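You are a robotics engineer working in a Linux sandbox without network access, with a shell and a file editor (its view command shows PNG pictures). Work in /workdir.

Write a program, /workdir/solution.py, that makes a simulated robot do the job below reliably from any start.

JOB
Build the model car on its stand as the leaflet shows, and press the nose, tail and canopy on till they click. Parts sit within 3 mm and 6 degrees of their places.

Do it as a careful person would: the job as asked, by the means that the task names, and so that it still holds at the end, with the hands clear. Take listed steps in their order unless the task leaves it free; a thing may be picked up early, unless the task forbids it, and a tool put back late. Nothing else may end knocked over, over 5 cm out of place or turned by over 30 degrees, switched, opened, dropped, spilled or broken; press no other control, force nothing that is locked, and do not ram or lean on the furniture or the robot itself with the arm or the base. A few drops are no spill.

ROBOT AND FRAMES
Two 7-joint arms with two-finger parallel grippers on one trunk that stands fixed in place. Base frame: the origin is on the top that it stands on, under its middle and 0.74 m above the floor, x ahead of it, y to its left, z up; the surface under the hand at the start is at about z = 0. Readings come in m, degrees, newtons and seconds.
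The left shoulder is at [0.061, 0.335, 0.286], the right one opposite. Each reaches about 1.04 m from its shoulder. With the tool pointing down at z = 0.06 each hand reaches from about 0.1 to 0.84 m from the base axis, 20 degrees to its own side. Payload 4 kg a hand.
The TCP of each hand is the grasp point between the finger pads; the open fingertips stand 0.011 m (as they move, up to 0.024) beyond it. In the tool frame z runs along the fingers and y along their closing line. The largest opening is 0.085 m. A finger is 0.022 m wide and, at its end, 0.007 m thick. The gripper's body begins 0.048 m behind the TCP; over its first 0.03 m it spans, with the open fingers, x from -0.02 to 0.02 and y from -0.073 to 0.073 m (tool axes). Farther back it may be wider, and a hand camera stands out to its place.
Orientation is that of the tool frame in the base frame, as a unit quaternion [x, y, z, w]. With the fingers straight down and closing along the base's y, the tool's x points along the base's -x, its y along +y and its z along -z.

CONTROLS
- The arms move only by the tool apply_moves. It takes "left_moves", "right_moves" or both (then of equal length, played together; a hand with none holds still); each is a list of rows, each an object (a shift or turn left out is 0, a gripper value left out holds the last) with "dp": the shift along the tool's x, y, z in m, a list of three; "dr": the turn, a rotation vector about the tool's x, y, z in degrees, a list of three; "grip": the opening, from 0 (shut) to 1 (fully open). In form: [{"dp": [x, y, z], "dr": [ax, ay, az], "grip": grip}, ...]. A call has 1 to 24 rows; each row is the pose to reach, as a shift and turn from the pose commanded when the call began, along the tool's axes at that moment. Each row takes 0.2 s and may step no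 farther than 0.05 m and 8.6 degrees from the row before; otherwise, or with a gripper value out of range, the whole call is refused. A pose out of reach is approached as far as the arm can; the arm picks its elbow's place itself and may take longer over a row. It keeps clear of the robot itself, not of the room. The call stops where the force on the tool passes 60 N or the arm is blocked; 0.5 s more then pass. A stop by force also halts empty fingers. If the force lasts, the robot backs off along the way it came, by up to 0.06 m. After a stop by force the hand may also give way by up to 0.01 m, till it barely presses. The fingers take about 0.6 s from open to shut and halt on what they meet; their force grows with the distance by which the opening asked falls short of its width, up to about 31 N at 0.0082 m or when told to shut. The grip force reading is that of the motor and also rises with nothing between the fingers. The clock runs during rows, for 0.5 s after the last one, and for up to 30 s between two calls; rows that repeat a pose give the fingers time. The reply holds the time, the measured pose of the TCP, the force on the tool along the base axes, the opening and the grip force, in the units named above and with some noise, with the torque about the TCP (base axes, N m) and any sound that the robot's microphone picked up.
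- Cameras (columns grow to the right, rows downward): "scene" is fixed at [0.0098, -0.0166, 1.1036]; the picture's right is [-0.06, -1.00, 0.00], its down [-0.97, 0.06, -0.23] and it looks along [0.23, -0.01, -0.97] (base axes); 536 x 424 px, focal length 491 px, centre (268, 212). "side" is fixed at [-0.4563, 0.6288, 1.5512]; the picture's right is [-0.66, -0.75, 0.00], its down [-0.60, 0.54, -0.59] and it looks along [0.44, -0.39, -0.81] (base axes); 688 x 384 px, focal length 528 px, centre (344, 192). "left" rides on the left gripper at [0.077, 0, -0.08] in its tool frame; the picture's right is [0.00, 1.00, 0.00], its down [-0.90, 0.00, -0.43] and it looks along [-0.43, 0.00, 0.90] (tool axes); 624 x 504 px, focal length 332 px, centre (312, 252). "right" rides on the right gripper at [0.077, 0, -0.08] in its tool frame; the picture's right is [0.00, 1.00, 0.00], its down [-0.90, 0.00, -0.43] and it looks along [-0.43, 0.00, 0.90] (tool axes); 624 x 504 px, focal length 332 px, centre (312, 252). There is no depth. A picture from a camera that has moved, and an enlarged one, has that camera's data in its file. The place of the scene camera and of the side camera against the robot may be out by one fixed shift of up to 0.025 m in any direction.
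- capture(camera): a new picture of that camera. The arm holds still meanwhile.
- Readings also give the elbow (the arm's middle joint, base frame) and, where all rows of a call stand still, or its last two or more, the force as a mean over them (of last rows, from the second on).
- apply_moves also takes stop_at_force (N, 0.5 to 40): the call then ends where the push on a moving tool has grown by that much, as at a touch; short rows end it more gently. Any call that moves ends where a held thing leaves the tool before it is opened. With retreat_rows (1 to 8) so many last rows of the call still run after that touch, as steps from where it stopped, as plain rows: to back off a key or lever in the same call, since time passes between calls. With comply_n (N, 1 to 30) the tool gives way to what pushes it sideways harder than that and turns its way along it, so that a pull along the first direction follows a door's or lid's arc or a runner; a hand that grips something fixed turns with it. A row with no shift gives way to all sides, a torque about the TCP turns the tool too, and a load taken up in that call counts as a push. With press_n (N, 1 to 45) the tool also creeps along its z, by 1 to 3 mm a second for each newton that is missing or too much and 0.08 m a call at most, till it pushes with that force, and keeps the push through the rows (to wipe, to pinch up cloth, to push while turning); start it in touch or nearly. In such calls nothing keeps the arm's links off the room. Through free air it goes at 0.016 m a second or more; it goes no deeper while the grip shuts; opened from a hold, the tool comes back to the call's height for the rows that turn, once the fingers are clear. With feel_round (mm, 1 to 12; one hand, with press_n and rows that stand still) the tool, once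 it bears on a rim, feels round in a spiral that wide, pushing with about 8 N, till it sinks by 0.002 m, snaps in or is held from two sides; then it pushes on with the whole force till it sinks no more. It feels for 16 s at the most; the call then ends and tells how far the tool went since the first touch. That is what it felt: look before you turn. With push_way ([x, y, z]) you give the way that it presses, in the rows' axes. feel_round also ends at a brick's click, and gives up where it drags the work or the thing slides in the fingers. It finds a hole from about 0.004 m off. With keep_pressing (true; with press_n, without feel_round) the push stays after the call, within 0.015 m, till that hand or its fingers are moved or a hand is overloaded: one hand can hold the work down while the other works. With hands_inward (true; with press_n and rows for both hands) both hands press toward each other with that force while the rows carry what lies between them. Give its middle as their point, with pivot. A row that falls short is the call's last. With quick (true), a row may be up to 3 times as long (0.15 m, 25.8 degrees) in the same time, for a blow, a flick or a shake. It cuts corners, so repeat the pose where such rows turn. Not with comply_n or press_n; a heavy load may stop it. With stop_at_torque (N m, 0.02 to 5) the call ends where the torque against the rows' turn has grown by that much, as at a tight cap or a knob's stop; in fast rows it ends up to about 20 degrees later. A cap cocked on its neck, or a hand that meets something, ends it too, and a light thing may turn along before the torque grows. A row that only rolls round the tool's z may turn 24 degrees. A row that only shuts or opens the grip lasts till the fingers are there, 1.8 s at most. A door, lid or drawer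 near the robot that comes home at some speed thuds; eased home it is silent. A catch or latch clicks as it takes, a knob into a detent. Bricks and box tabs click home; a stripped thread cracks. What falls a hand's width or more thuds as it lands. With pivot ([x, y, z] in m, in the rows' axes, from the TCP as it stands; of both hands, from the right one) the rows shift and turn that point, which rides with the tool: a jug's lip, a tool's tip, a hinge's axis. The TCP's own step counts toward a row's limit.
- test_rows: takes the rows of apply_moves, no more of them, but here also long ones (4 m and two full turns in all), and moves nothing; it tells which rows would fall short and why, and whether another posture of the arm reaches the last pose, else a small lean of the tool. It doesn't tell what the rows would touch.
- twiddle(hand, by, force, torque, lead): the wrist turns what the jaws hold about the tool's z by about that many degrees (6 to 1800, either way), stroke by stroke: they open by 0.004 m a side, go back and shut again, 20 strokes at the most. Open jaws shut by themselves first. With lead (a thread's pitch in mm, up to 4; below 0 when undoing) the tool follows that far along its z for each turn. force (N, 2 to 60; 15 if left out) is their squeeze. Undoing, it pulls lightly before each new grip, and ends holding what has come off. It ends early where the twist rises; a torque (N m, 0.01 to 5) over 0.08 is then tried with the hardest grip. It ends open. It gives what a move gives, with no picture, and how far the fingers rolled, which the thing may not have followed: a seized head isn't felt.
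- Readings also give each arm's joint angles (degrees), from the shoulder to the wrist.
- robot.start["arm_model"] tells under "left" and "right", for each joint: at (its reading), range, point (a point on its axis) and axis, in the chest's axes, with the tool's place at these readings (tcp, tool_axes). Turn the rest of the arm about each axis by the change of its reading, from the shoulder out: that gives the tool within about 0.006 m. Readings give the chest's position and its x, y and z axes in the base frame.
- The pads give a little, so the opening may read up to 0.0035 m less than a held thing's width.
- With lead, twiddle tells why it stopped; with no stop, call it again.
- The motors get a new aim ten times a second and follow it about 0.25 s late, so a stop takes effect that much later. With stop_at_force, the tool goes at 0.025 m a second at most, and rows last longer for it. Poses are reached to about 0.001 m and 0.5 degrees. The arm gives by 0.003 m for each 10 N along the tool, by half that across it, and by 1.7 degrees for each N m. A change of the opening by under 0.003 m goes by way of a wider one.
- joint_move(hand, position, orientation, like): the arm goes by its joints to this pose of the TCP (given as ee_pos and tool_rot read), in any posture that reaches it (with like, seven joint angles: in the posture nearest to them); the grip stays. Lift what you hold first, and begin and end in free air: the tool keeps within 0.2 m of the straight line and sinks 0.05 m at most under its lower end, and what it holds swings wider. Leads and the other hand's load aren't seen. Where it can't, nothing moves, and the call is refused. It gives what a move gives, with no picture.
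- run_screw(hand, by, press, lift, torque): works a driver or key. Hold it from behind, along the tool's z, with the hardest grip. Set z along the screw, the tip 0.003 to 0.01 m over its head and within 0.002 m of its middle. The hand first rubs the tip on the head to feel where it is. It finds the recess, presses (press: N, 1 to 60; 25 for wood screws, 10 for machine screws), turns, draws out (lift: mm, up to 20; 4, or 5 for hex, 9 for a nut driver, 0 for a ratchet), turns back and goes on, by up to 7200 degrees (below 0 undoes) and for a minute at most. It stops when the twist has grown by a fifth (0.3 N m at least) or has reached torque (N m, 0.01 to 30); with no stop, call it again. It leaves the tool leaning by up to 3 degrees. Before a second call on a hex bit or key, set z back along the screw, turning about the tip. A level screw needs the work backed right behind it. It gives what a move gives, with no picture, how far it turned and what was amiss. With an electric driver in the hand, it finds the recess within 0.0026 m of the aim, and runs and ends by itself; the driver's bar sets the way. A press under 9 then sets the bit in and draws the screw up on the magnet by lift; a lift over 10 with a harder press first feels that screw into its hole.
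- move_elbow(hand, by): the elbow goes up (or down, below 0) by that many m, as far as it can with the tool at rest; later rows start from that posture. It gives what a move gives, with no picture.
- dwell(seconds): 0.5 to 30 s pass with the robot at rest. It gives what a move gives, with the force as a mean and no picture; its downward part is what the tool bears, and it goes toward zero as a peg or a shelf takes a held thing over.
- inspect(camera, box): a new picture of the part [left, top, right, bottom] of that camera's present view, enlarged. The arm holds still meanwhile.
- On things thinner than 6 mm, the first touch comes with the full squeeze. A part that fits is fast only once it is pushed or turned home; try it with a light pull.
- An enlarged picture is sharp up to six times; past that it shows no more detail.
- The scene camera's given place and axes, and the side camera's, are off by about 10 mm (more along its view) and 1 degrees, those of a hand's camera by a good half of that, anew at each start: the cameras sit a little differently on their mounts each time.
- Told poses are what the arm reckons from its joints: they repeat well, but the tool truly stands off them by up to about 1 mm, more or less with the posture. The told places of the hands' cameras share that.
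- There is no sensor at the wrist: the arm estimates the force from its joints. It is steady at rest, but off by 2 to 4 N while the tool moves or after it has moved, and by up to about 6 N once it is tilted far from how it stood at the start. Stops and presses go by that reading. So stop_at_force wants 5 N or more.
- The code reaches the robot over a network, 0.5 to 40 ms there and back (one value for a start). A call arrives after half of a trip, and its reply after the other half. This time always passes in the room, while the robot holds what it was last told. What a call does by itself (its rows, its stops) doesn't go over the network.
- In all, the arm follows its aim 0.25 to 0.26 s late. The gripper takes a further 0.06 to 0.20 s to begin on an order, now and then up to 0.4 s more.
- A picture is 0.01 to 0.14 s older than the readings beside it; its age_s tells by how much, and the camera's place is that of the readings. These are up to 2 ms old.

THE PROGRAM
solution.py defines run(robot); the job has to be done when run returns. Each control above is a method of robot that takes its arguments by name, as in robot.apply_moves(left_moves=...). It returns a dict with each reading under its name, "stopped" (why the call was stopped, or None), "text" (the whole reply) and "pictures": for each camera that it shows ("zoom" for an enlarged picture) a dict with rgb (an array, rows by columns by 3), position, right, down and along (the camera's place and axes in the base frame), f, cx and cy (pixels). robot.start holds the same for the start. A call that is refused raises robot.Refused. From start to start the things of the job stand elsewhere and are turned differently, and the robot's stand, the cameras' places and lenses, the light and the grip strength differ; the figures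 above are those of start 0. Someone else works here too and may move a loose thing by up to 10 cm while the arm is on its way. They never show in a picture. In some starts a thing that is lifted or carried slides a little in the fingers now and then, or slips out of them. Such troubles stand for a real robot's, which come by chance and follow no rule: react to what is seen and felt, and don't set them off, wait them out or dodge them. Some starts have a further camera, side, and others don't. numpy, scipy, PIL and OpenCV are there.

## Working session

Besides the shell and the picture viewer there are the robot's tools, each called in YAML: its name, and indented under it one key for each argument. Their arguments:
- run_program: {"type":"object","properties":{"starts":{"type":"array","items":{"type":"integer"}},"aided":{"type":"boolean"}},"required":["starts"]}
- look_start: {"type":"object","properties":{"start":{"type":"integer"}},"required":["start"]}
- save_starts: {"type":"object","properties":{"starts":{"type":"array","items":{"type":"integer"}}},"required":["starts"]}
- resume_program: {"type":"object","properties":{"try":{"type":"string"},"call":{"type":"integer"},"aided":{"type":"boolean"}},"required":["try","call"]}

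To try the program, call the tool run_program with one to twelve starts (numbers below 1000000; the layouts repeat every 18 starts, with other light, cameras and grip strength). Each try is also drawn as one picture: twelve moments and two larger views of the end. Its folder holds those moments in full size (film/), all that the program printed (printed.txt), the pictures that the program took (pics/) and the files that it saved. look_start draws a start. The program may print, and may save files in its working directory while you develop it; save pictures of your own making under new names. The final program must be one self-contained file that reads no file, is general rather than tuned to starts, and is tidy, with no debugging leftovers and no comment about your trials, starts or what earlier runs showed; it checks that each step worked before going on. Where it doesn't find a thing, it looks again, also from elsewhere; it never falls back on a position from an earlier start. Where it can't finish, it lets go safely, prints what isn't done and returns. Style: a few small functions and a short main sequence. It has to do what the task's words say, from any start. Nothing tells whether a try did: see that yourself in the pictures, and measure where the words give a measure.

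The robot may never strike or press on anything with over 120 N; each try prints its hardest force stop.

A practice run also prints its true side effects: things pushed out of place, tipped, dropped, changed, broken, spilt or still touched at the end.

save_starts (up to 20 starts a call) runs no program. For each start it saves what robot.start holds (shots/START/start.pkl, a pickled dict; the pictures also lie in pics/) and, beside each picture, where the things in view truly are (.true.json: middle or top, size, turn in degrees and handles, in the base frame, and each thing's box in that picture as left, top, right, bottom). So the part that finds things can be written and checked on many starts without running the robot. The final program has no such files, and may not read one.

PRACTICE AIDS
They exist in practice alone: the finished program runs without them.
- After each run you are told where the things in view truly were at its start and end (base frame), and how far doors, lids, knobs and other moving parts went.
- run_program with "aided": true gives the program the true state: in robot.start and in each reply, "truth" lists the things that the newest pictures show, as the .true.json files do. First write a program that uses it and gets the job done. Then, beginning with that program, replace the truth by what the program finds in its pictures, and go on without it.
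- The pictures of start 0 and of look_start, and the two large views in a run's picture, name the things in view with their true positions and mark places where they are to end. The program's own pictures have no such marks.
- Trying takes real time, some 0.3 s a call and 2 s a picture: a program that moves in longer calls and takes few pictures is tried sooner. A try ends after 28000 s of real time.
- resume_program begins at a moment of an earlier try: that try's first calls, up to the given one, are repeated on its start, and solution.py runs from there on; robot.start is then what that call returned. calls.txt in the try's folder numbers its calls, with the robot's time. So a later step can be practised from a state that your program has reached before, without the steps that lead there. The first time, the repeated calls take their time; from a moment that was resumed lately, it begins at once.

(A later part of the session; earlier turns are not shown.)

run_program:
  starts: [138,139,140,141,142,143,144,146,149,150,154,155]

```text
start 138: the program ran to its end; ended at 928 s after 467 calls; force stops 0; side effects: none; picture: runs/048_start138/film.png
truly, at the start (base frame, m): wheel set middle [0.438, 0.449, 0.018], turned -93.0 degrees; model seat middle [0.447, 0.134, 0.027], turned 168.0 degrees; side panel middle [0.161, 0.187, 0.008], turned -80.0 degrees; wheel set middle [0.449, 0.045, 0.03], turned -59.0 degrees; model seat middle [0.447, 0.191, 0.027], turned -125.0 degrees; side panel middle [0.424, -0.388, 0.03], turned -118.0 degrees; battery block middle [0.267, 0.205, 0.017], turned -94.0 degrees; cabin floor middle [0.27, 0.391, 0.02], turned 113.0 degrees; dashboard middle [0.18, 0.391, 0.018], turned -110.0 degrees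; rear wing middle [0.436, -0.289, 0.021], turned -73.0 degrees; car nose middle [0.142, -0.006, 0.018], turned -1.0 degrees; car tail middle [0.214, -0.194, 0.033], turned 163.0 degrees; canopy middle [0.414, -0.177, 0.027], turned -16.0 degrees; orange t-shirt middle [0.615, -0.352, 0.044], its own corners (two of the hem, then the upper outer ends) [[0.521, -0.36, 0.003], [0.626, -0.333, 0.002], [0.534, -0.481, 0.012], [0.546, -0.292, 0.001]], the middle of its top edge [0.725, -0.384, 0.004], 12% lying open; car leaflet middle [0.621, -0.014, 0.133], turned -90.0 degrees; green t-shirt middle [0.626, 0.379, 0.046], its own corners (two of the hem, then the upper outer ends) [[0.725, 0.337, 0.002], [0.693, 0.355, 0.002], [0.723, 0.419, 0.031], [0.722, 0.405, 0.004]], the middle of its top edge [0.568, 0.401, 0.079], 13% lying open
truly, at the end (base frame, m): wheel set middle [0.305, 0.077, 0.046], turned 90.0 degrees; model seat middle [0.293, 0.018, 0.073], turned -90.0 degrees; side panel middle [0.267, 0.005, 0.058], turned -90.0 degrees; wheel set middle [0.305, -0.068, 0.046], turned -90.0 degrees; model seat middle [0.317, 0.018, 0.073], turned -90.0 degrees; side panel middle [0.343, 0.005, 0.058], turned 90.0 degrees; battery block middle [0.305, 0.005, 0.045], turned -90.0 degrees; cabin floor middle [0.305, 0.004, 0.058], turned -90.0 degrees; dashboard middle [0.305, -0.025, 0.068], turned -90.0 degrees; rear wing middle [0.305, 0.098, 0.084], turned -90.0 degrees; car nose middle [0.305, -0.074, 0.058], turned -90.0 degrees; car tail middle [0.305, 0.084, 0.061], turned -90.0 degrees; canopy middle [0.305, 0.005, 0.083], turned -90.0 degrees; green t-shirt middle [0.626, 0.379, 0.046], its own corners (two of the hem, then the upper outer ends) [[0.725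, 0.337, 0.002], [0.693, 0.355, 0.002], [0.723, 0.419, 0.031], [0.722, 0.405, 0.004]], the middle of its top edge [0.568, 0.401, 0.079], 13% lying open; orange t-shirt middle [0.615, -0.352, 0.044], its own corners (two of the hem, then the upper outer ends) [[0.521, -0.36, 0.003], [0.626, -0.333, 0.002], [0.534, -0.481, 0.012], [0.546, -0.292, 0.001]], the middle of its top edge [0.725, -0.384, 0.004], 12% lying open
Setback: the side panel slipped out of the fingers.
The car is built.

start 139: the program ran to its end; ended at 983 s after 489 calls; force stops 0; side effects: none; picture: runs/048_start139/film.png
truly, at the start (base frame, m): wheel set middle [0.456, 0.204, 0.03], turned 94.0 degrees; model seat middle [0.156, 0.283, 0.015], turned -78.0 degrees; side panel middle [0.456, 0.125, 0.03], turned -21.0 degrees; wheel set middle [0.139, 0.11, 0.018], turned 45.0 degrees; model seat middle [0.472, -0.062, 0.027], turned -66.0 degrees; side panel middle [0.207, -0.398, 0.03], turned -86.0 degrees; battery block middle [0.205, -0.005, 0.017], turned 77.0 degrees; cabin floor middle [0.245, 0.154, 0.02], turned -107.0 degrees; dashboard middle [0.42, 0.32, 0.017], turned -168.0 degrees; rear wing middle [0.426, -0.542, 0.009], turned -93.0 degrees; car nose middle [0.146, -0.19, 0.018], turned 64.0 degrees; car tail middle [0.331, -0.298, 0.033], turned -161.0 degrees; canopy middle [0.446, -0.31, 0.027], turned -66.0 degrees; car leaflet middle [0.624, -0.074, 0.133], turned -91.0 degrees; orange t-shirt middle [0.615, -0.452, 0.044], its own corners (two of the hem, then the upper outer ends) [[0.521, -0.46, 0.003], [0.626, -0.433, 0.002], [0.534, -0.581, 0.012], [0.546, -0.392, 0.001]], the middle of its top edge [0.725, -0.484, 0.004], 12%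 lying open; green t-shirt middle [0.626, 0.279, 0.046], its own corners (two of the hem, then the upper outer ends) [[0.725, 0.237, 0.002], [0.693, 0.255, 0.002], [0.723, 0.319, 0.031], [0.722, 0.305, 0.004]], the middle of its top edge [0.568, 0.301, 0.079], 13% lying open
truly, at the end (base frame, m): wheel set middle [0.305, -0.166, 0.046], turned -90.0 degrees; model seat middle [0.293, -0.081, 0.073], turned -90.0 degrees; side panel middle [0.343, -0.094, 0.058], turned 90.0 degrees; wheel set middle [0.304, -0.022, 0.046], turned 90.0 degrees; model seat middle [0.316, -0.081, 0.073], turned -90.0 degrees; side panel middle [0.267, -0.094, 0.058], turned -90.0 degrees; battery block middle [0.305, -0.094, 0.045], turned 90.0 degrees; cabin floor middle [0.305, -0.094, 0.058], turned -90.0 degrees; dashboard middle [0.305, -0.124, 0.068], turned -89.0 degrees; rear wing middle [0.305, 0.0, 0.084], turned 90.0 degrees; car nose middle [0.305, -0.173, 0.058], turned -90.0 degrees; car tail middle [0.305, -0.015, 0.061], turned -90.0 degrees; canopy middle [0.305, -0.094, 0.083], turned -90.0 degrees; green t-shirt middle [0.626, 0.279, 0.046], its own corners (two of the hem, then the upper outer ends) [[0.725, 0.237, 0.002], [0.693, 0.255, 0.002], [0.723, 0.319, 0.031], [0.722, 0.305, 0.004]], the middle of its top edge [0.568, 0.301, 0.079], 13% lying open; orange t-shirt middle [0.615, -0.452, 0.044], its own corners (two of the hem, then the upper outer ends) [[0.521, -0.46, 0.003], [0.626, -0.433, 0.002], [0.534, -0.581, 0.012], [0.546, -0.392, 0.001]], the middle of its top edge [0.725, -0.484, 0.004], 12% lying open
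Setback: the wheel set slipped out of the fingers.
Setback: the rear wing slipped out of the fingers.
The car is built.

start 140: the program ran to its end; ended at 1044 s after 515 calls; force stops 0; side effects: none; picture: runs/048_start140/film.png
truly, at the start (base frame, m): wheel set middle [0.39, 0.374, 0.024], turned -6.0 degrees; model seat middle [0.466, 0.208, 0.027], turned 15.0 degrees; side panel middle [0.458, 0.051, 0.03], turned 8.0 degrees; wheel set middle [0.151, 0.325, 0.018], turned 154.0 degrees; model seat middle [0.285, 0.295, 0.027], turned 61.0 degrees; side panel middle [0.436, -0.027, 0.03], turned -12.0 degrees; battery block middle [0.456, 0.403, 0.017], turned -9.0 degrees; cabin floor middle [0.289, 0.415, 0.017], turned 55.0 degrees; dashboard middle [0.237, 0.187, 0.022], turned -177.0 degrees; rear wing middle [0.401, -0.347, 0.021], turned -166.0 degrees; car nose middle [0.145, -0.021, 0.018], turned 49.0 degrees; car tail middle [0.437, -0.107, 0.033], turned -98.0 degrees; canopy middle [0.293, -0.297, 0.027], turned -19.0 degrees; chassis stand middle [0.305, 0.005, 0.04], turned -90.0 degrees; coupe board middle [0.345, 0.005, 0.008], turned -90.0 degrees; car leaflet middle [0.627, -0.002, 0.133], turned -90.0 degrees
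truly, at the end (base frame, m): wheel set middle [0.305, -0.067, 0.046], turned -90.0 degrees; model seat middle [0.316, 0.018, 0.073], turned -90.0 degrees; side panel middle [0.343, 0.005, 0.058], turned 90.0 degrees; wheel set middle [0.305, 0.077, 0.046], turned 90.0 degrees; model seat middle [0.294, 0.018, 0.073], turned -90.0 degrees; side panel middle [0.267, 0.005, 0.058], turned -90.0 degrees; battery block middle [0.305, 0.005, 0.045], turned 90.0 degrees; cabin floor middle [0.305, 0.005, 0.058], turned -90.0 degrees; dashboard middle [0.305, -0.025, 0.068], turned -90.0 degrees; rear wing middle [0.305, 0.099, 0.084], turned 90.0 degrees; car nose middle [0.305, -0.074, 0.058], turned -90.0 degrees; car tail middle [0.305, 0.084, 0.061], turned -90.0 degrees; canopy middle [0.305, 0.005, 0.083], turned -90.0 degrees; green t-shirt middle [0.627, 0.379, 0.046], its own corners (two of the hem, then the upper outer ends) [[0.725, 0.336, 0.002], [0.693, 0.355, 0.002], [0.724, 0.419, 0.031], [0.723, 0.405, 0.004]], the middle of its top edge [0.568, 0.4, 0.079], 13% lying open; orange t-shirt middle [0.615, -0.352, 0.044], its own corners (two of the hem, then the upper outer ends) [[0.521, -0.36, 0.003], [0.625, -0.333, 0.002], [0.534, -0.481, 0.012], [0.546, -0.293, 0.001]], the middle of its top edge [0.725, -0.384, 0.004], 12% lying open
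Setback: the battery block was not caught.
Setback: the battery block was not caught.
Setback: the battery block was not caught.
Setback: the side panel slipped out of the fingers.
The car is built.

start 141: the program ran to its end; ended at 1107 s after 531 calls; force stops 0; side effects: none; picture: runs/048_start141/film.png
truly, at the start (base frame, m): wheel set middle [0.398, 0.421, 0.024], turned -168.0 degrees; model seat middle [0.208, -0.143, 0.027], turned -140.0 degrees; side panel middle [0.449, 0.191, 0.03], turned 110.0 degrees; wheel set middle [0.135, 0.253, 0.018], turned 94.0 degrees; model seat middle [0.388, 0.167, 0.027], turned -90.0 degrees; side panel middle [0.476, -0.029, 0.03], turned -117.0 degrees; battery block middle [0.198, 0.188, 0.017], turned 87.0 degrees; cabin floor middle [0.32, 0.325, 0.02], turned -90.0 degrees; dashboard middle [0.252, 0.374, 0.022], turned 15.0 degrees; rear wing middle [0.491, -0.389, 0.016], turned 180.0 degrees; car nose middle [0.162, -0.034, 0.024], turned -129.0 degrees; car tail middle [0.457, -0.263, 0.033], turned 48.0 degrees; canopy middle [0.263, -0.253, 0.027], turned 88.0 degrees; green t-shirt middle [0.627, 0.379, 0.046], its own corners (two of the hem, then the upper outer ends) [[0.725, 0.336, 0.002], [0.693, 0.355, 0.002], [0.724, 0.419, 0.031], [0.723, 0.405, 0.004]], the middle of its top edge [0.568, 0.4, 0.079], 13% lying open; car leaflet middle [0.627, 0.019, 0.133], turned -90.0 degrees; chassis stand middle [0.305, 0.005, 0.04], turned -90.0 degrees
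truly, at the end (base frame, m): wheel set middle [0.306, -0.067, 0.046], turned 90.0 degrees; model seat middle [0.316, 0.018, 0.073], turned -89.0 degrees; side panel middle [0.267, 0.005, 0.058], turned -90.0 degrees; wheel set middle [0.305, 0.077, 0.046], turned 90.0 degrees; model seat middle [0.293, 0.018, 0.073], turned -90.0 degrees; side panel middle [0.343, 0.005, 0.058], turned 91.0 degrees; battery block middle [0.305, 0.005, 0.045], turned 91.0 degrees; cabin floor middle [0.305, 0.005, 0.058], turned -90.0 degrees; dashboard middle [0.305, -0.024, 0.068], turned -89.0 degrees; rear wing middle [0.305, 0.099, 0.084], turned -90.0 degrees; car nose middle [0.305, -0.074, 0.058], turned -90.0 degrees; car tail middle [0.305, 0.084, 0.061], turned -90.0 degrees; canopy middle [0.305, 0.005, 0.083], turned -89.0 degrees; green t-shirt middle [0.627, 0.379, 0.046], its own corners (two of the hem, then the upper outer ends) [[0.725, 0.336, 0.002], [0.693, 0.355, 0.002], [0.724, 0.419, 0.031], [0.723, 0.405, 0.004]], the middle of its top edge [0.568, 0.4, 0.079], 13% lying open; orange t-shirt middle [0.615, -0.352, 0.044], its own corners (two of the hem, then the upper outer ends) [[0.521, -0.36, 0.003], [0.625, -0.333, 0.002], [0.534, -0.481, 0.012], [0.546, -0.293, 0.001]], the middle of its top edge [0.725, -0.384, 0.004], 12% lying open
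Setback: the wheel set slipped out of the fingers.
Setback: the wheel set slipped out of the fingers.
Setback: the wheel set slipped out of the fingers.
Setback: the side panel slipped out of the fingers.
The car is built.

start 142: the program ran to its end; ended at 894 s after 442 calls; force stops 0; side effects: none; picture: runs/048_start142/film.png
truly, at the start (base frame, m): wheel set middle [0.453, 0.294, 0.029], turned 36.0 degrees; model seat middle [0.419, -0.068, 0.027], turned 81.0 degrees; side panel middle [0.475, 0.077, 0.03], turned -81.0 degrees; wheel set middle [0.333, 0.278, 0.03], turned 16.0 degrees; model seat middle [0.169, 0.334, 0.015], turned 28.0 degrees; side panel middle [0.404, -0.176, 0.03], turned 168.0 degrees; battery block middle [0.482, 0.195, 0.017], turned 117.0 degrees; cabin floor middle [0.31, 0.396, 0.02], turned 119.0 degrees; dashboard middle [0.155, 0.237, 0.01], turned 73.0 degrees; rear wing middle [0.464, -0.407, 0.016], turned 131.0 degrees; car nose middle [0.24, -0.188, 0.03], turned 32.0 degrees; car tail middle [0.462, -0.308, 0.033], turned -79.0 degrees; canopy middle [0.223, -0.315, 0.027], turned -13.0 degrees; car leaflet middle [0.628, 0.015, 0.133], turned -89.0 degrees; chassis stand middle [0.305, 0.005, 0.04], turned -90.0 degrees; coupe board middle [0.345, 0.005, 0.008], turned -90.0 degrees
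truly, at the end (base frame, m): wheel set middle [0.305, -0.067, 0.046], turned -90.0 degrees; model seat middle [0.316, 0.018, 0.073], turned -90.0 degrees; side panel middle [0.343, 0.005, 0.058], turned 90.0 degrees; wheel set middle [0.305, 0.077, 0.046], turned -90.0 degrees; model seat middle [0.294, 0.018, 0.073], turned -90.0 degrees; side panel middle [0.267, 0.005, 0.058], turned -90.0 degrees; battery block middle [0.305, 0.005, 0.045], turned -90.0 degrees; cabin floor middle [0.305, 0.005, 0.058], turned -90.0 degrees; dashboard middle [0.305, -0.024, 0.068], turned -90.0 degrees; rear wing middle [0.305, 0.098, 0.084], turned -90.0 degrees; car nose middle [0.305, -0.074, 0.058], turned -90.0 degrees; car tail middle [0.305, 0.084, 0.061], turned -90.0 degrees; canopy middle [0.305, 0.005, 0.083], turned -90.0 degrees; green t-shirt middle [0.626, 0.379, 0.046], its own corners (two of the hem, then the upper outer ends) [[0.725, 0.337, 0.002], [0.693, 0.355, 0.002], [0.723, 0.419, 0.031], [0.722, 0.405, 0.004]], the middle of its top edge [0.568, 0.401, 0.079], 13% lying open; orange t-shirt middle [0.615, -0.352, 0.044], its own corners (two of the hem, then the upper outer ends) [[0.521, -0.36, 0.003], [0.626, -0.333, 0.002], [0.534, -0.481, 0.012], [0.546, -0.292, 0.001]], the middle of its top edge [0.725, -0.384, 0.004], 12% lying open
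Setback: the tail lies otherwise.
The car is built.

start 143: the program ran to its end; ended at 990 s after 484 calls; force stops 0; side effects: none; picture: runs/048_start143/film.png
truly, at the start (base frame, m): wheel set middle [0.45, 0.255, 0.03], turned -90.0 degrees; model seat middle [0.457, -0.095, 0.027], turned 55.0 degrees; side panel middle [0.152, 0.081, 0.008], turned 80.0 degrees; wheel set middle [0.354, 0.297, 0.024], turned 7.0 degrees; model seat middle [0.17, 0.169, 0.009], turned 67.0 degrees; side panel middle [0.29, -0.247, 0.03], turned 179.0 degrees; battery block middle [0.414, -0.03, 0.017], turned -99.0 degrees; cabin floor middle [0.252, 0.3, 0.02], turned -17.0 degrees; dashboard middle [0.146, -0.062, 0.01], turned 88.0 degrees; rear wing middle [0.434, -0.523, 0.009], turned 38.0 degrees; car nose middle [0.168, -0.374, 0.025], turned 72.0 degrees; car tail middle [0.372, -0.395, 0.033], turned 75.0 degrees; canopy middle [0.206, -0.475, 0.026], turned 14.0 degrees; chassis stand middle [0.305, -0.095, 0.04], turned -90.0 degrees; orange t-shirt middle [0.615, -0.452, 0.044], its own corners (two of the hem, then the upper outer ends) [[0.521, -0.46, 0.003], [0.626, -0.433, 0.002], [0.534, -0.581, 0.012], [0.546, -0.392, 0.001]], the middle of its top edge [0.725, -0.484, 0.004], 12% lying open; coupe board middle [0.345, -0.095, 0.008], turned -90.0 degrees
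truly, at the end (base frame, m): wheel set middle [0.306, -0.167, 0.046], turned 90.0 degrees; model seat middle [0.317, -0.081, 0.073], turned -90.0 degrees; side panel middle [0.267, -0.095, 0.058], turned -90.0 degrees; wheel set middle [0.305, -0.022, 0.046], turned 90.0 degrees; model seat middle [0.294, -0.081, 0.073], turned -90.0 degrees; side panel middle [0.343, -0.095, 0.058], turned 90.0 degrees; battery block middle [0.305, -0.095, 0.045], turned -90.0 degrees; cabin floor middle [0.305, -0.095, 0.058], turned -90.0 degrees; dashboard middle [0.305, -0.125, 0.068], turned -90.0 degrees; rear wing middle [0.305, -0.001, 0.084], turned 90.0 degrees; car nose middle [0.305, -0.174, 0.058], turned -90.0 degrees; car tail middle [0.305, -0.016, 0.061], turned -90.0 degrees; canopy middle [0.305, -0.095, 0.083], turned -89.0 degrees; green t-shirt middle [0.626, 0.279, 0.046], its own corners (two of the hem, then the upper outer ends) [[0.725, 0.237, 0.002], [0.693, 0.255, 0.002], [0.723, 0.319, 0.031], [0.722, 0.305, 0.004]], the middle of its top edge [0.568, 0.301, 0.079], 13% lying open; orange t-shirt middle [0.615, -0.452, 0.044], its own corners (two of the hem, then the upper outer ends) [[0.521, -0.46, 0.003], [0.626, -0.433, 0.002], [0.534, -0.581, 0.012], [0.546, -0.392, 0.001]], the middle of its top edge [0.725, -0.484, 0.004], 12% lying open
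The car is built.

start 144: the program ran to its end; ended at 1054 s after 508 calls; force stops 0; side effects: none; picture: runs/048_start144/film.png
truly, at the start (base frame, m): wheel set middle [0.213, 0.174, 0.024], turned 70.0 degrees; model seat middle [0.414, -0.031, 0.027], turned -96.0 degrees; side panel middle [0.457, -0.156, 0.03], turned -144.0 degrees; wheel set middle [0.319, 0.339, 0.018], turned 87.0 degrees; model seat middle [0.167, -0.194, 0.009], turned 66.0 degrees; side panel middle [0.148, -0.065, 0.018], turned -115.0 degrees; battery block middle [0.456, 0.071, 0.017], turned 100.0 degrees; cabin floor middle [0.381, 0.094, 0.02], turned -87.0 degrees; dashboard middle [0.143, 0.008, 0.01], turned 99.0 degrees; rear wing middle [0.383, -0.425, 0.021], turned 111.0 degrees; car nose middle [0.208, -0.319, 0.03], turned 84.0 degrees; car tail middle [0.434, -0.526, 0.027], turned 94.0 degrees; canopy middle [0.207, -0.424, 0.027], turned -101.0 degrees; orange t-shirt middle [0.615, -0.452, 0.044], its own corners (two of the hem, then the upper outer ends) [[0.521, -0.46, 0.003], [0.626, -0.433, 0.002], [0.534, -0.581, 0.012], [0.546, -0.392, 0.001]], the middle of its top edge [0.725, -0.484, 0.004], 12% lying open; chassis stand middle [0.305, -0.095, 0.04], turned -90.0 degrees; coupe board middle [0.345, -0.095, 0.008], turned -90.0 degrees
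truly, at the end (base frame, m): wheel set middle [0.304, -0.023, 0.046], turned -90.0 degrees; model seat middle [0.316, -0.081, 0.073], turned -90.0 degrees; side panel middle [0.343, -0.094, 0.058], turned 90.0 degrees; wheel set middle [0.305, -0.167, 0.046], turned 90.0 degrees; model seat middle [0.294, -0.081, 0.073], turned -90.0 degrees; side panel middle [0.267, -0.095, 0.058], turned -90.0 degrees; battery block middle [0.305, -0.095, 0.045], turned 90.0 degrees; cabin floor middle [0.305, -0.094, 0.058], turned -90.0 degrees; dashboard middle [0.305, -0.124, 0.068], turned -89.0 degrees; rear wing middle [0.305, -0.001, 0.084], turned -90.0 degrees; car nose middle [0.305, -0.174, 0.058], turned -90.0 degrees; car tail middle [0.305, -0.016, 0.061], turned -90.0 degrees; canopy middle [0.305, -0.095, 0.083], turned -90.0 degrees; green t-shirt middle [0.626, 0.279, 0.046], its own corners (two of the hem, then the upper outer ends) [[0.725, 0.237, 0.002], [0.693, 0.255, 0.002], [0.723, 0.319, 0.031], [0.722, 0.305, 0.004]], the middle of its top edge [0.568, 0.301, 0.079], 13% lying open; orange t-shirt middle [0.615, -0.452, 0.044], its own corners (two of the hem, then the upper outer ends) [[0.521, -0.46, 0.003], [0.626, -0.433, 0.002], [0.534, -0.581, 0.012], [0.546, -0.392, 0.001]], the middle of its top edge [0.725, -0.484, 0.004], 12% lying open
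Setback: the wheel set was not caught.
Setback: the left arm refused: it found no way there; nothing moved.
Setback: the left arm refused: it found no way there; nothing moved.
The car is built.

start 146: the program ran to its end; ended at 1040 s after 519 calls; force stops 0; side effects: none; picture: runs/048_start146/film.png
truly, at the start (base frame, m): wheel set middle [0.427, 0.521, 0.024], turned -165.0 degrees; model seat middle [0.478, 0.384, 0.027], turned 168.0 degrees; side panel middle [0.472, 0.156, 0.03], turned 77.0 degrees; wheel set middle [0.301, 0.402, 0.03], turned 6.0 degrees; model seat middle [0.165, 0.288, 0.014], turned 13.0 degrees; side panel middle [0.167, 0.001, 0.018], turned 106.0 degrees; battery block middle [0.327, 0.549, 0.005], turned 128.0 degrees; cabin floor middle [0.153, 0.404, 0.008], turned 103.0 degrees; dashboard middle [0.164, 0.183, 0.01], turned -93.0 degrees; rear wing middle [0.332, -0.21, 0.021], turned -160.0 degrees; car nose middle [0.227, -0.123, 0.03], turned 178.0 degrees; car tail middle [0.454, -0.151, 0.033], turned 39.0 degrees; canopy middle [0.208, -0.236, 0.027], turned 162.0 degrees; car leaflet middle [0.627, 0.114, 0.133], turned -89.0 degrees; coupe board middle [0.345, 0.105, 0.008], turned -90.0 degrees; chassis stand middle [0.305, 0.105, 0.04], turned -90.0 degrees
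truly, at the end (base frame, m): wheel set middle [0.306, 0.032, 0.046], turned -90.0 degrees; model seat middle [0.316, 0.117, 0.073], turned -90.0 degrees; side panel middle [0.343, 0.104, 0.058], turned 90.0 degrees; wheel set middle [0.305, 0.176, 0.046], turned 90.0 degrees; model seat middle [0.293, 0.118, 0.073], turned -90.0 degrees; side panel middle [0.267, 0.104, 0.058], turned -90.0 degrees; battery block middle [0.305, 0.104, 0.045], turned -90.0 degrees; cabin floor middle [0.305, 0.104, 0.058], turned -90.0 degrees; dashboard middle [0.304, 0.075, 0.068], turned -90.0 degrees; rear wing middle [0.305, 0.198, 0.084], turned -90.0 degrees; car nose middle [0.305, 0.025, 0.058], turned -90.0 degrees; car tail middle [0.305, 0.183, 0.061], turned -90.0 degrees; canopy middle [0.305, 0.104, 0.083], turned -90.0 degrees; green t-shirt middle [0.626, 0.479, 0.046], its own corners (two of the hem, then the upper outer ends) [[0.725, 0.437, 0.002], [0.693, 0.455, 0.002], [0.723, 0.519, 0.031], [0.722, 0.505, 0.004]], the middle of its top edge [0.568, 0.501, 0.079], 13% lying open; orange t-shirt middle [0.615, -0.252, 0.044], its own corners (two of the hem, then the upper outer ends) [[0.521, -0.26, 0.003], [0.626, -0.233, 0.002], [0.534, -0.381, 0.012], [0.546, -0.192, 0.001]], the middle of its top edge [0.725, -0.284, 0.004], 12% lying open
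Setback: the wheel set slipped out of the fingers.
Setback: the tail slipped out of the fingers.
The car is built.

start 149: the program ran to its end; ended at 902 s after 442 calls; force stops 0; side effects: none; picture: runs/048_start149/film.png
truly, at the start (base frame, m): wheel set middle [0.463, 0.328, 0.024], turned -154.0 degrees; model seat middle [0.202, 0.119, 0.027], turned 15.0 degrees; side panel middle [0.285, 0.101, 0.03], turned 66.0 degrees; wheel set middle [0.397, 0.208, 0.03], turned 89.0 degrees; model seat middle [0.372, 0.339, 0.009], turned -7.0 degrees; side panel middle [0.428, -0.158, 0.03], turned -129.0 degrees; battery block middle [0.463, 0.124, 0.017], turned 38.0 degrees; cabin floor middle [0.204, 0.196, 0.02], turned -7.0 degrees; dashboard middle [0.163, 0.008, 0.01], turned -160.0 degrees; rear wing middle [0.417, -0.285, 0.021], turned 75.0 degrees; car nose middle [0.389, -0.394, 0.03], turned -159.0 degrees; car tail middle [0.314, -0.515, 0.029], turned -176.0 degrees; canopy middle [0.151, -0.124, 0.015], turned 106.0 degrees; car leaflet middle [0.62, -0.095, 0.133], turned -90.0 degrees; chassis stand middle [0.305, -0.095, 0.04], turned -90.0 degrees; coupe board middle [0.345, -0.095, 0.008], turned -90.0 degrees
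truly, at the end (base frame, m): wheel set middle [0.306, -0.166, 0.046], turned 90.0 degrees; model seat middle [0.317, -0.081, 0.073], turned -89.0 degrees; side panel middle [0.343, -0.094, 0.058], turned 90.0 degrees; wheel set middle [0.305, -0.022, 0.046], turned 90.0 degrees; model seat middle [0.294, -0.08, 0.073], turned -90.0 degrees; side panel middle [0.267, -0.094, 0.058], turned -90.0 degrees; battery block middle [0.305, -0.095, 0.045], turned -90.0 degrees; cabin floor middle [0.305, -0.094, 0.058], turned -90.0 degrees; dashboard middle [0.305, -0.124, 0.068], turned -91.0 degrees; rear wing middle [0.305, -0.001, 0.084], turned -90.0 degrees; car nose middle [0.305, -0.173, 0.058], turned -90.0 degrees; car tail middle [0.305, -0.015, 0.061], turned -90.0 degrees; canopy middle [0.305, -0.094, 0.083], turned -90.0 degrees; green t-shirt middle [0.627, 0.279, 0.046], its own corners (two of the hem, then the upper outer ends) [[0.725, 0.236, 0.002], [0.693, 0.255, 0.002], [0.724, 0.319, 0.031], [0.723, 0.305, 0.004]], the middle of its top edge [0.568, 0.3, 0.079], 13% lying open; orange t-shirt middle [0.615, -0.452, 0.044], its own corners (two of the hem, then the upper outer ends) [[0.521, -0.46, 0.003], [0.625, -0.433, 0.002], [0.534, -0.581, 0.012], [0.546, -0.393, 0.001]], the middle of its top edge [0.725, -0.484, 0.004], 12% lying open
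The car is built.

start 150: the program ran to its end; ended at 1045 s after 532 calls; force stops 0; side effects: none; picture: runs/048_start150/film.png
truly, at the start (base frame, m): wheel set middle [0.393, 0.418, 0.024], turned 61.0 degrees; model seat middle [0.393, -0.028, 0.027], turned 81.0 degrees; side panel middle [0.439, 0.138, 0.03], turned 158.0 degrees; wheel set middle [0.179, 0.218, 0.024], turned 55.0 degrees; model seat middle [0.208, -0.123, 0.027], turned 30.0 degrees; side panel middle [0.493, -0.051, 0.03], turned -80.0 degrees; battery block middle [0.313, 0.426, 0.011], turned 90.0 degrees; cabin floor middle [0.146, 0.06, 0.014], turned -140.0 degrees; dashboard middle [0.437, 0.192, 0.022], turned -94.0 degrees; rear wing middle [0.467, -0.201, 0.021], turned -106.0 degrees; car nose middle [0.144, -0.217, 0.018], turned -87.0 degrees; car tail middle [0.319, -0.213, 0.033], turned -42.0 degrees; canopy middle [0.396, -0.43, 0.021], turned -8.0 degrees; car leaflet middle [0.62, 0.005, 0.133], turned -90.0 degrees; coupe board middle [0.345, 0.005, 0.008], turned -90.0 degrees; chassis stand middle [0.305, 0.005, 0.04], turned -90.0 degrees
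truly, at the end (base frame, m): wheel set middle [0.305, -0.066, 0.046], turned 90.0 degrees; model seat middle [0.317, 0.02, 0.073], turned -90.0 degrees; side panel middle [0.343, 0.006, 0.058], turned 89.0 degrees; wheel set middle [0.305, 0.078, 0.046], turned 90.0 degrees; model seat middle [0.294, 0.02, 0.073], turned -90.0 degrees; side panel middle [0.267, 0.006, 0.058], turned -90.0 degrees; battery block middle [0.305, 0.006, 0.045], turned 90.0 degrees; cabin floor middle [0.305, 0.006, 0.058], turned -90.0 degrees; dashboard middle [0.306, -0.023, 0.068], turned -90.0 degrees; rear wing middle [0.305, 0.1, 0.084], turned -90.0 degrees; car nose middle [0.305, -0.073, 0.058], turned -90.0 degrees; car tail middle [0.305, 0.085, 0.061], turned -90.0 degrees; canopy middle [0.305, 0.006, 0.083], turned -90.0 degrees; green t-shirt middle [0.627, 0.379, 0.046], its own corners (two of the hem, then the upper outer ends) [[0.725, 0.336, 0.002], [0.693, 0.355, 0.002], [0.724, 0.419, 0.031], [0.723, 0.405, 0.004]], the middle of its top edge [0.568, 0.4, 0.079], 13% lying open; orange t-shirt middle [0.615, -0.352, 0.044], its own corners (two of the hem, then the upper outer ends) [[0.521, -0.36, 0.003], [0.625, -0.333, 0.002], [0.534, -0.481, 0.012], [0.546, -0.293, 0.001]], the middle of its top edge [0.725, -0.384, 0.004], 12% lying open
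Setback: the seat slipped out of the fingers.
The car is built.

start 154: the program ran to its end; ended at 977 s after 504 calls; force stops 0; side effects: none; picture: runs/048_start154/film.png
truly, at the start (base frame, m): wheel set middle [0.388, 0.454, 0.018], turned 103.0 degrees; model seat middle [0.466, 0.431, 0.009], turned -172.0 degrees; side panel middle [0.169, 0.054, 0.025], turned 159.0 degrees; wheel set middle [0.212, 0.4, 0.024], turned 92.0 degrees; model seat middle [0.164, -0.051, 0.014], turned 27.0 degrees; side panel middle [0.488, -0.094, 0.03], turned -79.0 degrees; battery block middle [0.085, 0.122, 0.005], turned -172.0 degrees; cabin floor middle [0.269, 0.243, 0.02], turned 20.0 degrees; dashboard middle [0.415, 0.242, 0.022], turned -43.0 degrees; rear wing middle [0.384, -0.384, 0.016], turned 6.0 degrees; car nose middle [0.207, -0.201, 0.03], turned 144.0 degrees; car tail middle [0.422, -0.148, 0.033], turned -173.0 degrees; canopy middle [0.208, -0.394, 0.024], turned 30.0 degrees; car leaflet middle [0.619, 0.017, 0.133], turned -90.0 degrees; chassis stand middle [0.305, 0.005, 0.04], turned -90.0 degrees; coupe board middle [0.345, 0.005, 0.008], turned -90.0 degrees
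truly, at the end (base frame, m): wheel set middle [0.304, -0.067, 0.046], turned 90.0 degrees; model seat middle [0.317, 0.019, 0.073], turned -89.0 degrees; side panel middle [0.267, 0.005, 0.058], turned -90.0 degrees; wheel set middle [0.305, 0.077, 0.046], turned 90.0 degrees; model seat middle [0.294, 0.019, 0.073], turned -90.0 degrees; side panel middle [0.343, 0.005, 0.058], turned 90.0 degrees; battery block middle [0.305, 0.005, 0.045], turned -90.0 degrees; cabin floor middle [0.305, 0.005, 0.058], turned -90.0 degrees; dashboard middle [0.306, -0.024, 0.068], turned -89.0 degrees; rear wing middle [0.305, 0.099, 0.084], turned 90.0 degrees; car nose middle [0.305, -0.074, 0.058], turned -90.0 degrees; car tail middle [0.305, 0.084, 0.061], turned -90.0 degrees; canopy middle [0.305, 0.005, 0.083], turned -90.0 degrees; green t-shirt middle [0.627, 0.379, 0.046], its own corners (two of the hem, then the upper outer ends) [[0.725, 0.336, 0.002], [0.693, 0.355, 0.002], [0.724, 0.419, 0.031], [0.723, 0.405, 0.004]], the middle of its top edge [0.568, 0.4, 0.079], 13% lying open; orange t-shirt middle [0.615, -0.352, 0.044], its own corners (two of the hem, then the upper outer ends) [[0.521, -0.36, 0.003], [0.625, -0.333, 0.002], [0.534, -0.481, 0.012], [0.546, -0.293, 0.001]], the middle of its top edge [0.725, -0.384, 0.004], 12% lying open
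The car is built.

start 155: the program ran to its end; ended at 1085 s after 533 calls; force stops 0; side effects: none; picture: runs/048_start155/film.png
truly, at the start (base frame, m): wheel set middle [0.452, 0.183, 0.03], turned 68.0 degrees; model seat middle [0.214, 0.433, 0.009], turned -172.0 degrees; side panel middle [0.219, 0.175, 0.03], turned -176.0 degrees; wheel set middle [0.44, 0.258, 0.03], turned 95.0 degrees; model seat middle [0.21, -0.025, 0.027], turned 148.0 degrees; side panel middle [0.432, -0.103, 0.03], turned -30.0 degrees; battery block middle [0.339, 0.317, 0.017], turned 117.0 degrees; cabin floor middle [0.38, 0.456, 0.008], turned 96.0 degrees; dashboard middle [0.201, 0.357, 0.022], turned -34.0 degrees; rear wing middle [0.464, -0.33, 0.021], turned -113.0 degrees; car nose middle [0.16, -0.177, 0.025], turned -49.0 degrees; car tail middle [0.344, -0.328, 0.033], turned 75.0 degrees; canopy middle [0.187, -0.345, 0.025], turned -80.0 degrees; car leaflet middle [0.62, 0.005, 0.133], turned -90.0 degrees; chassis stand middle [0.305, 0.005, 0.04], turned -90.0 degrees; coupe board middle [0.345, 0.005, 0.008], turned -90.0 degrees
truly, at the end (base frame, m): wheel set middle [0.305, -0.067, 0.046], turned -90.0 degrees; model seat middle [0.294, 0.018, 0.073], turned -90.0 degrees; side panel middle [0.267, 0.005, 0.058], turned -90.0 degrees; wheel set middle [0.306, 0.077, 0.046], turned -90.0 degrees; model seat middle [0.317, 0.018, 0.073], turned -90.0 degrees; side panel middle [0.343, 0.005, 0.058], turned 90.0 degrees; battery block middle [0.305, 0.005, 0.045], turned 90.0 degrees; cabin floor middle [0.305, 0.005, 0.058], turned -90.0 degrees; dashboard middle [0.306, -0.025, 0.068], turned -90.0 degrees; rear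 wing middle [0.305, 0.099, 0.084], turned -90.0 degrees; car nose middle [0.305, -0.074, 0.058], turned -90.0 degrees; car tail middle [0.305, 0.084, 0.061], turned -90.0 degrees; canopy middle [0.305, 0.005, 0.083], turned -90.0 degrees; green t-shirt middle [0.626, 0.379, 0.046], its own corners (two of the hem, then the upper outer ends) [[0.725, 0.337, 0.002], [0.693, 0.355, 0.002], [0.723, 0.419, 0.031], [0.722, 0.405, 0.004]], the middle of its top edge [0.568, 0.401, 0.079], 13% lying open; orange t-shirt middle [0.615, -0.352, 0.044], its own corners (two of the hem, then the upper outer ends) [[0.521, -0.36, 0.003], [0.626, -0.333, 0.002], [0.534, -0.481, 0.012], [0.546, -0.292, 0.001]], the middle of its top edge [0.725, -0.384, 0.004], 12% lying open
Setback: the nose was not caught.
Setback: the canopy is no longer there.
The car is built.
```

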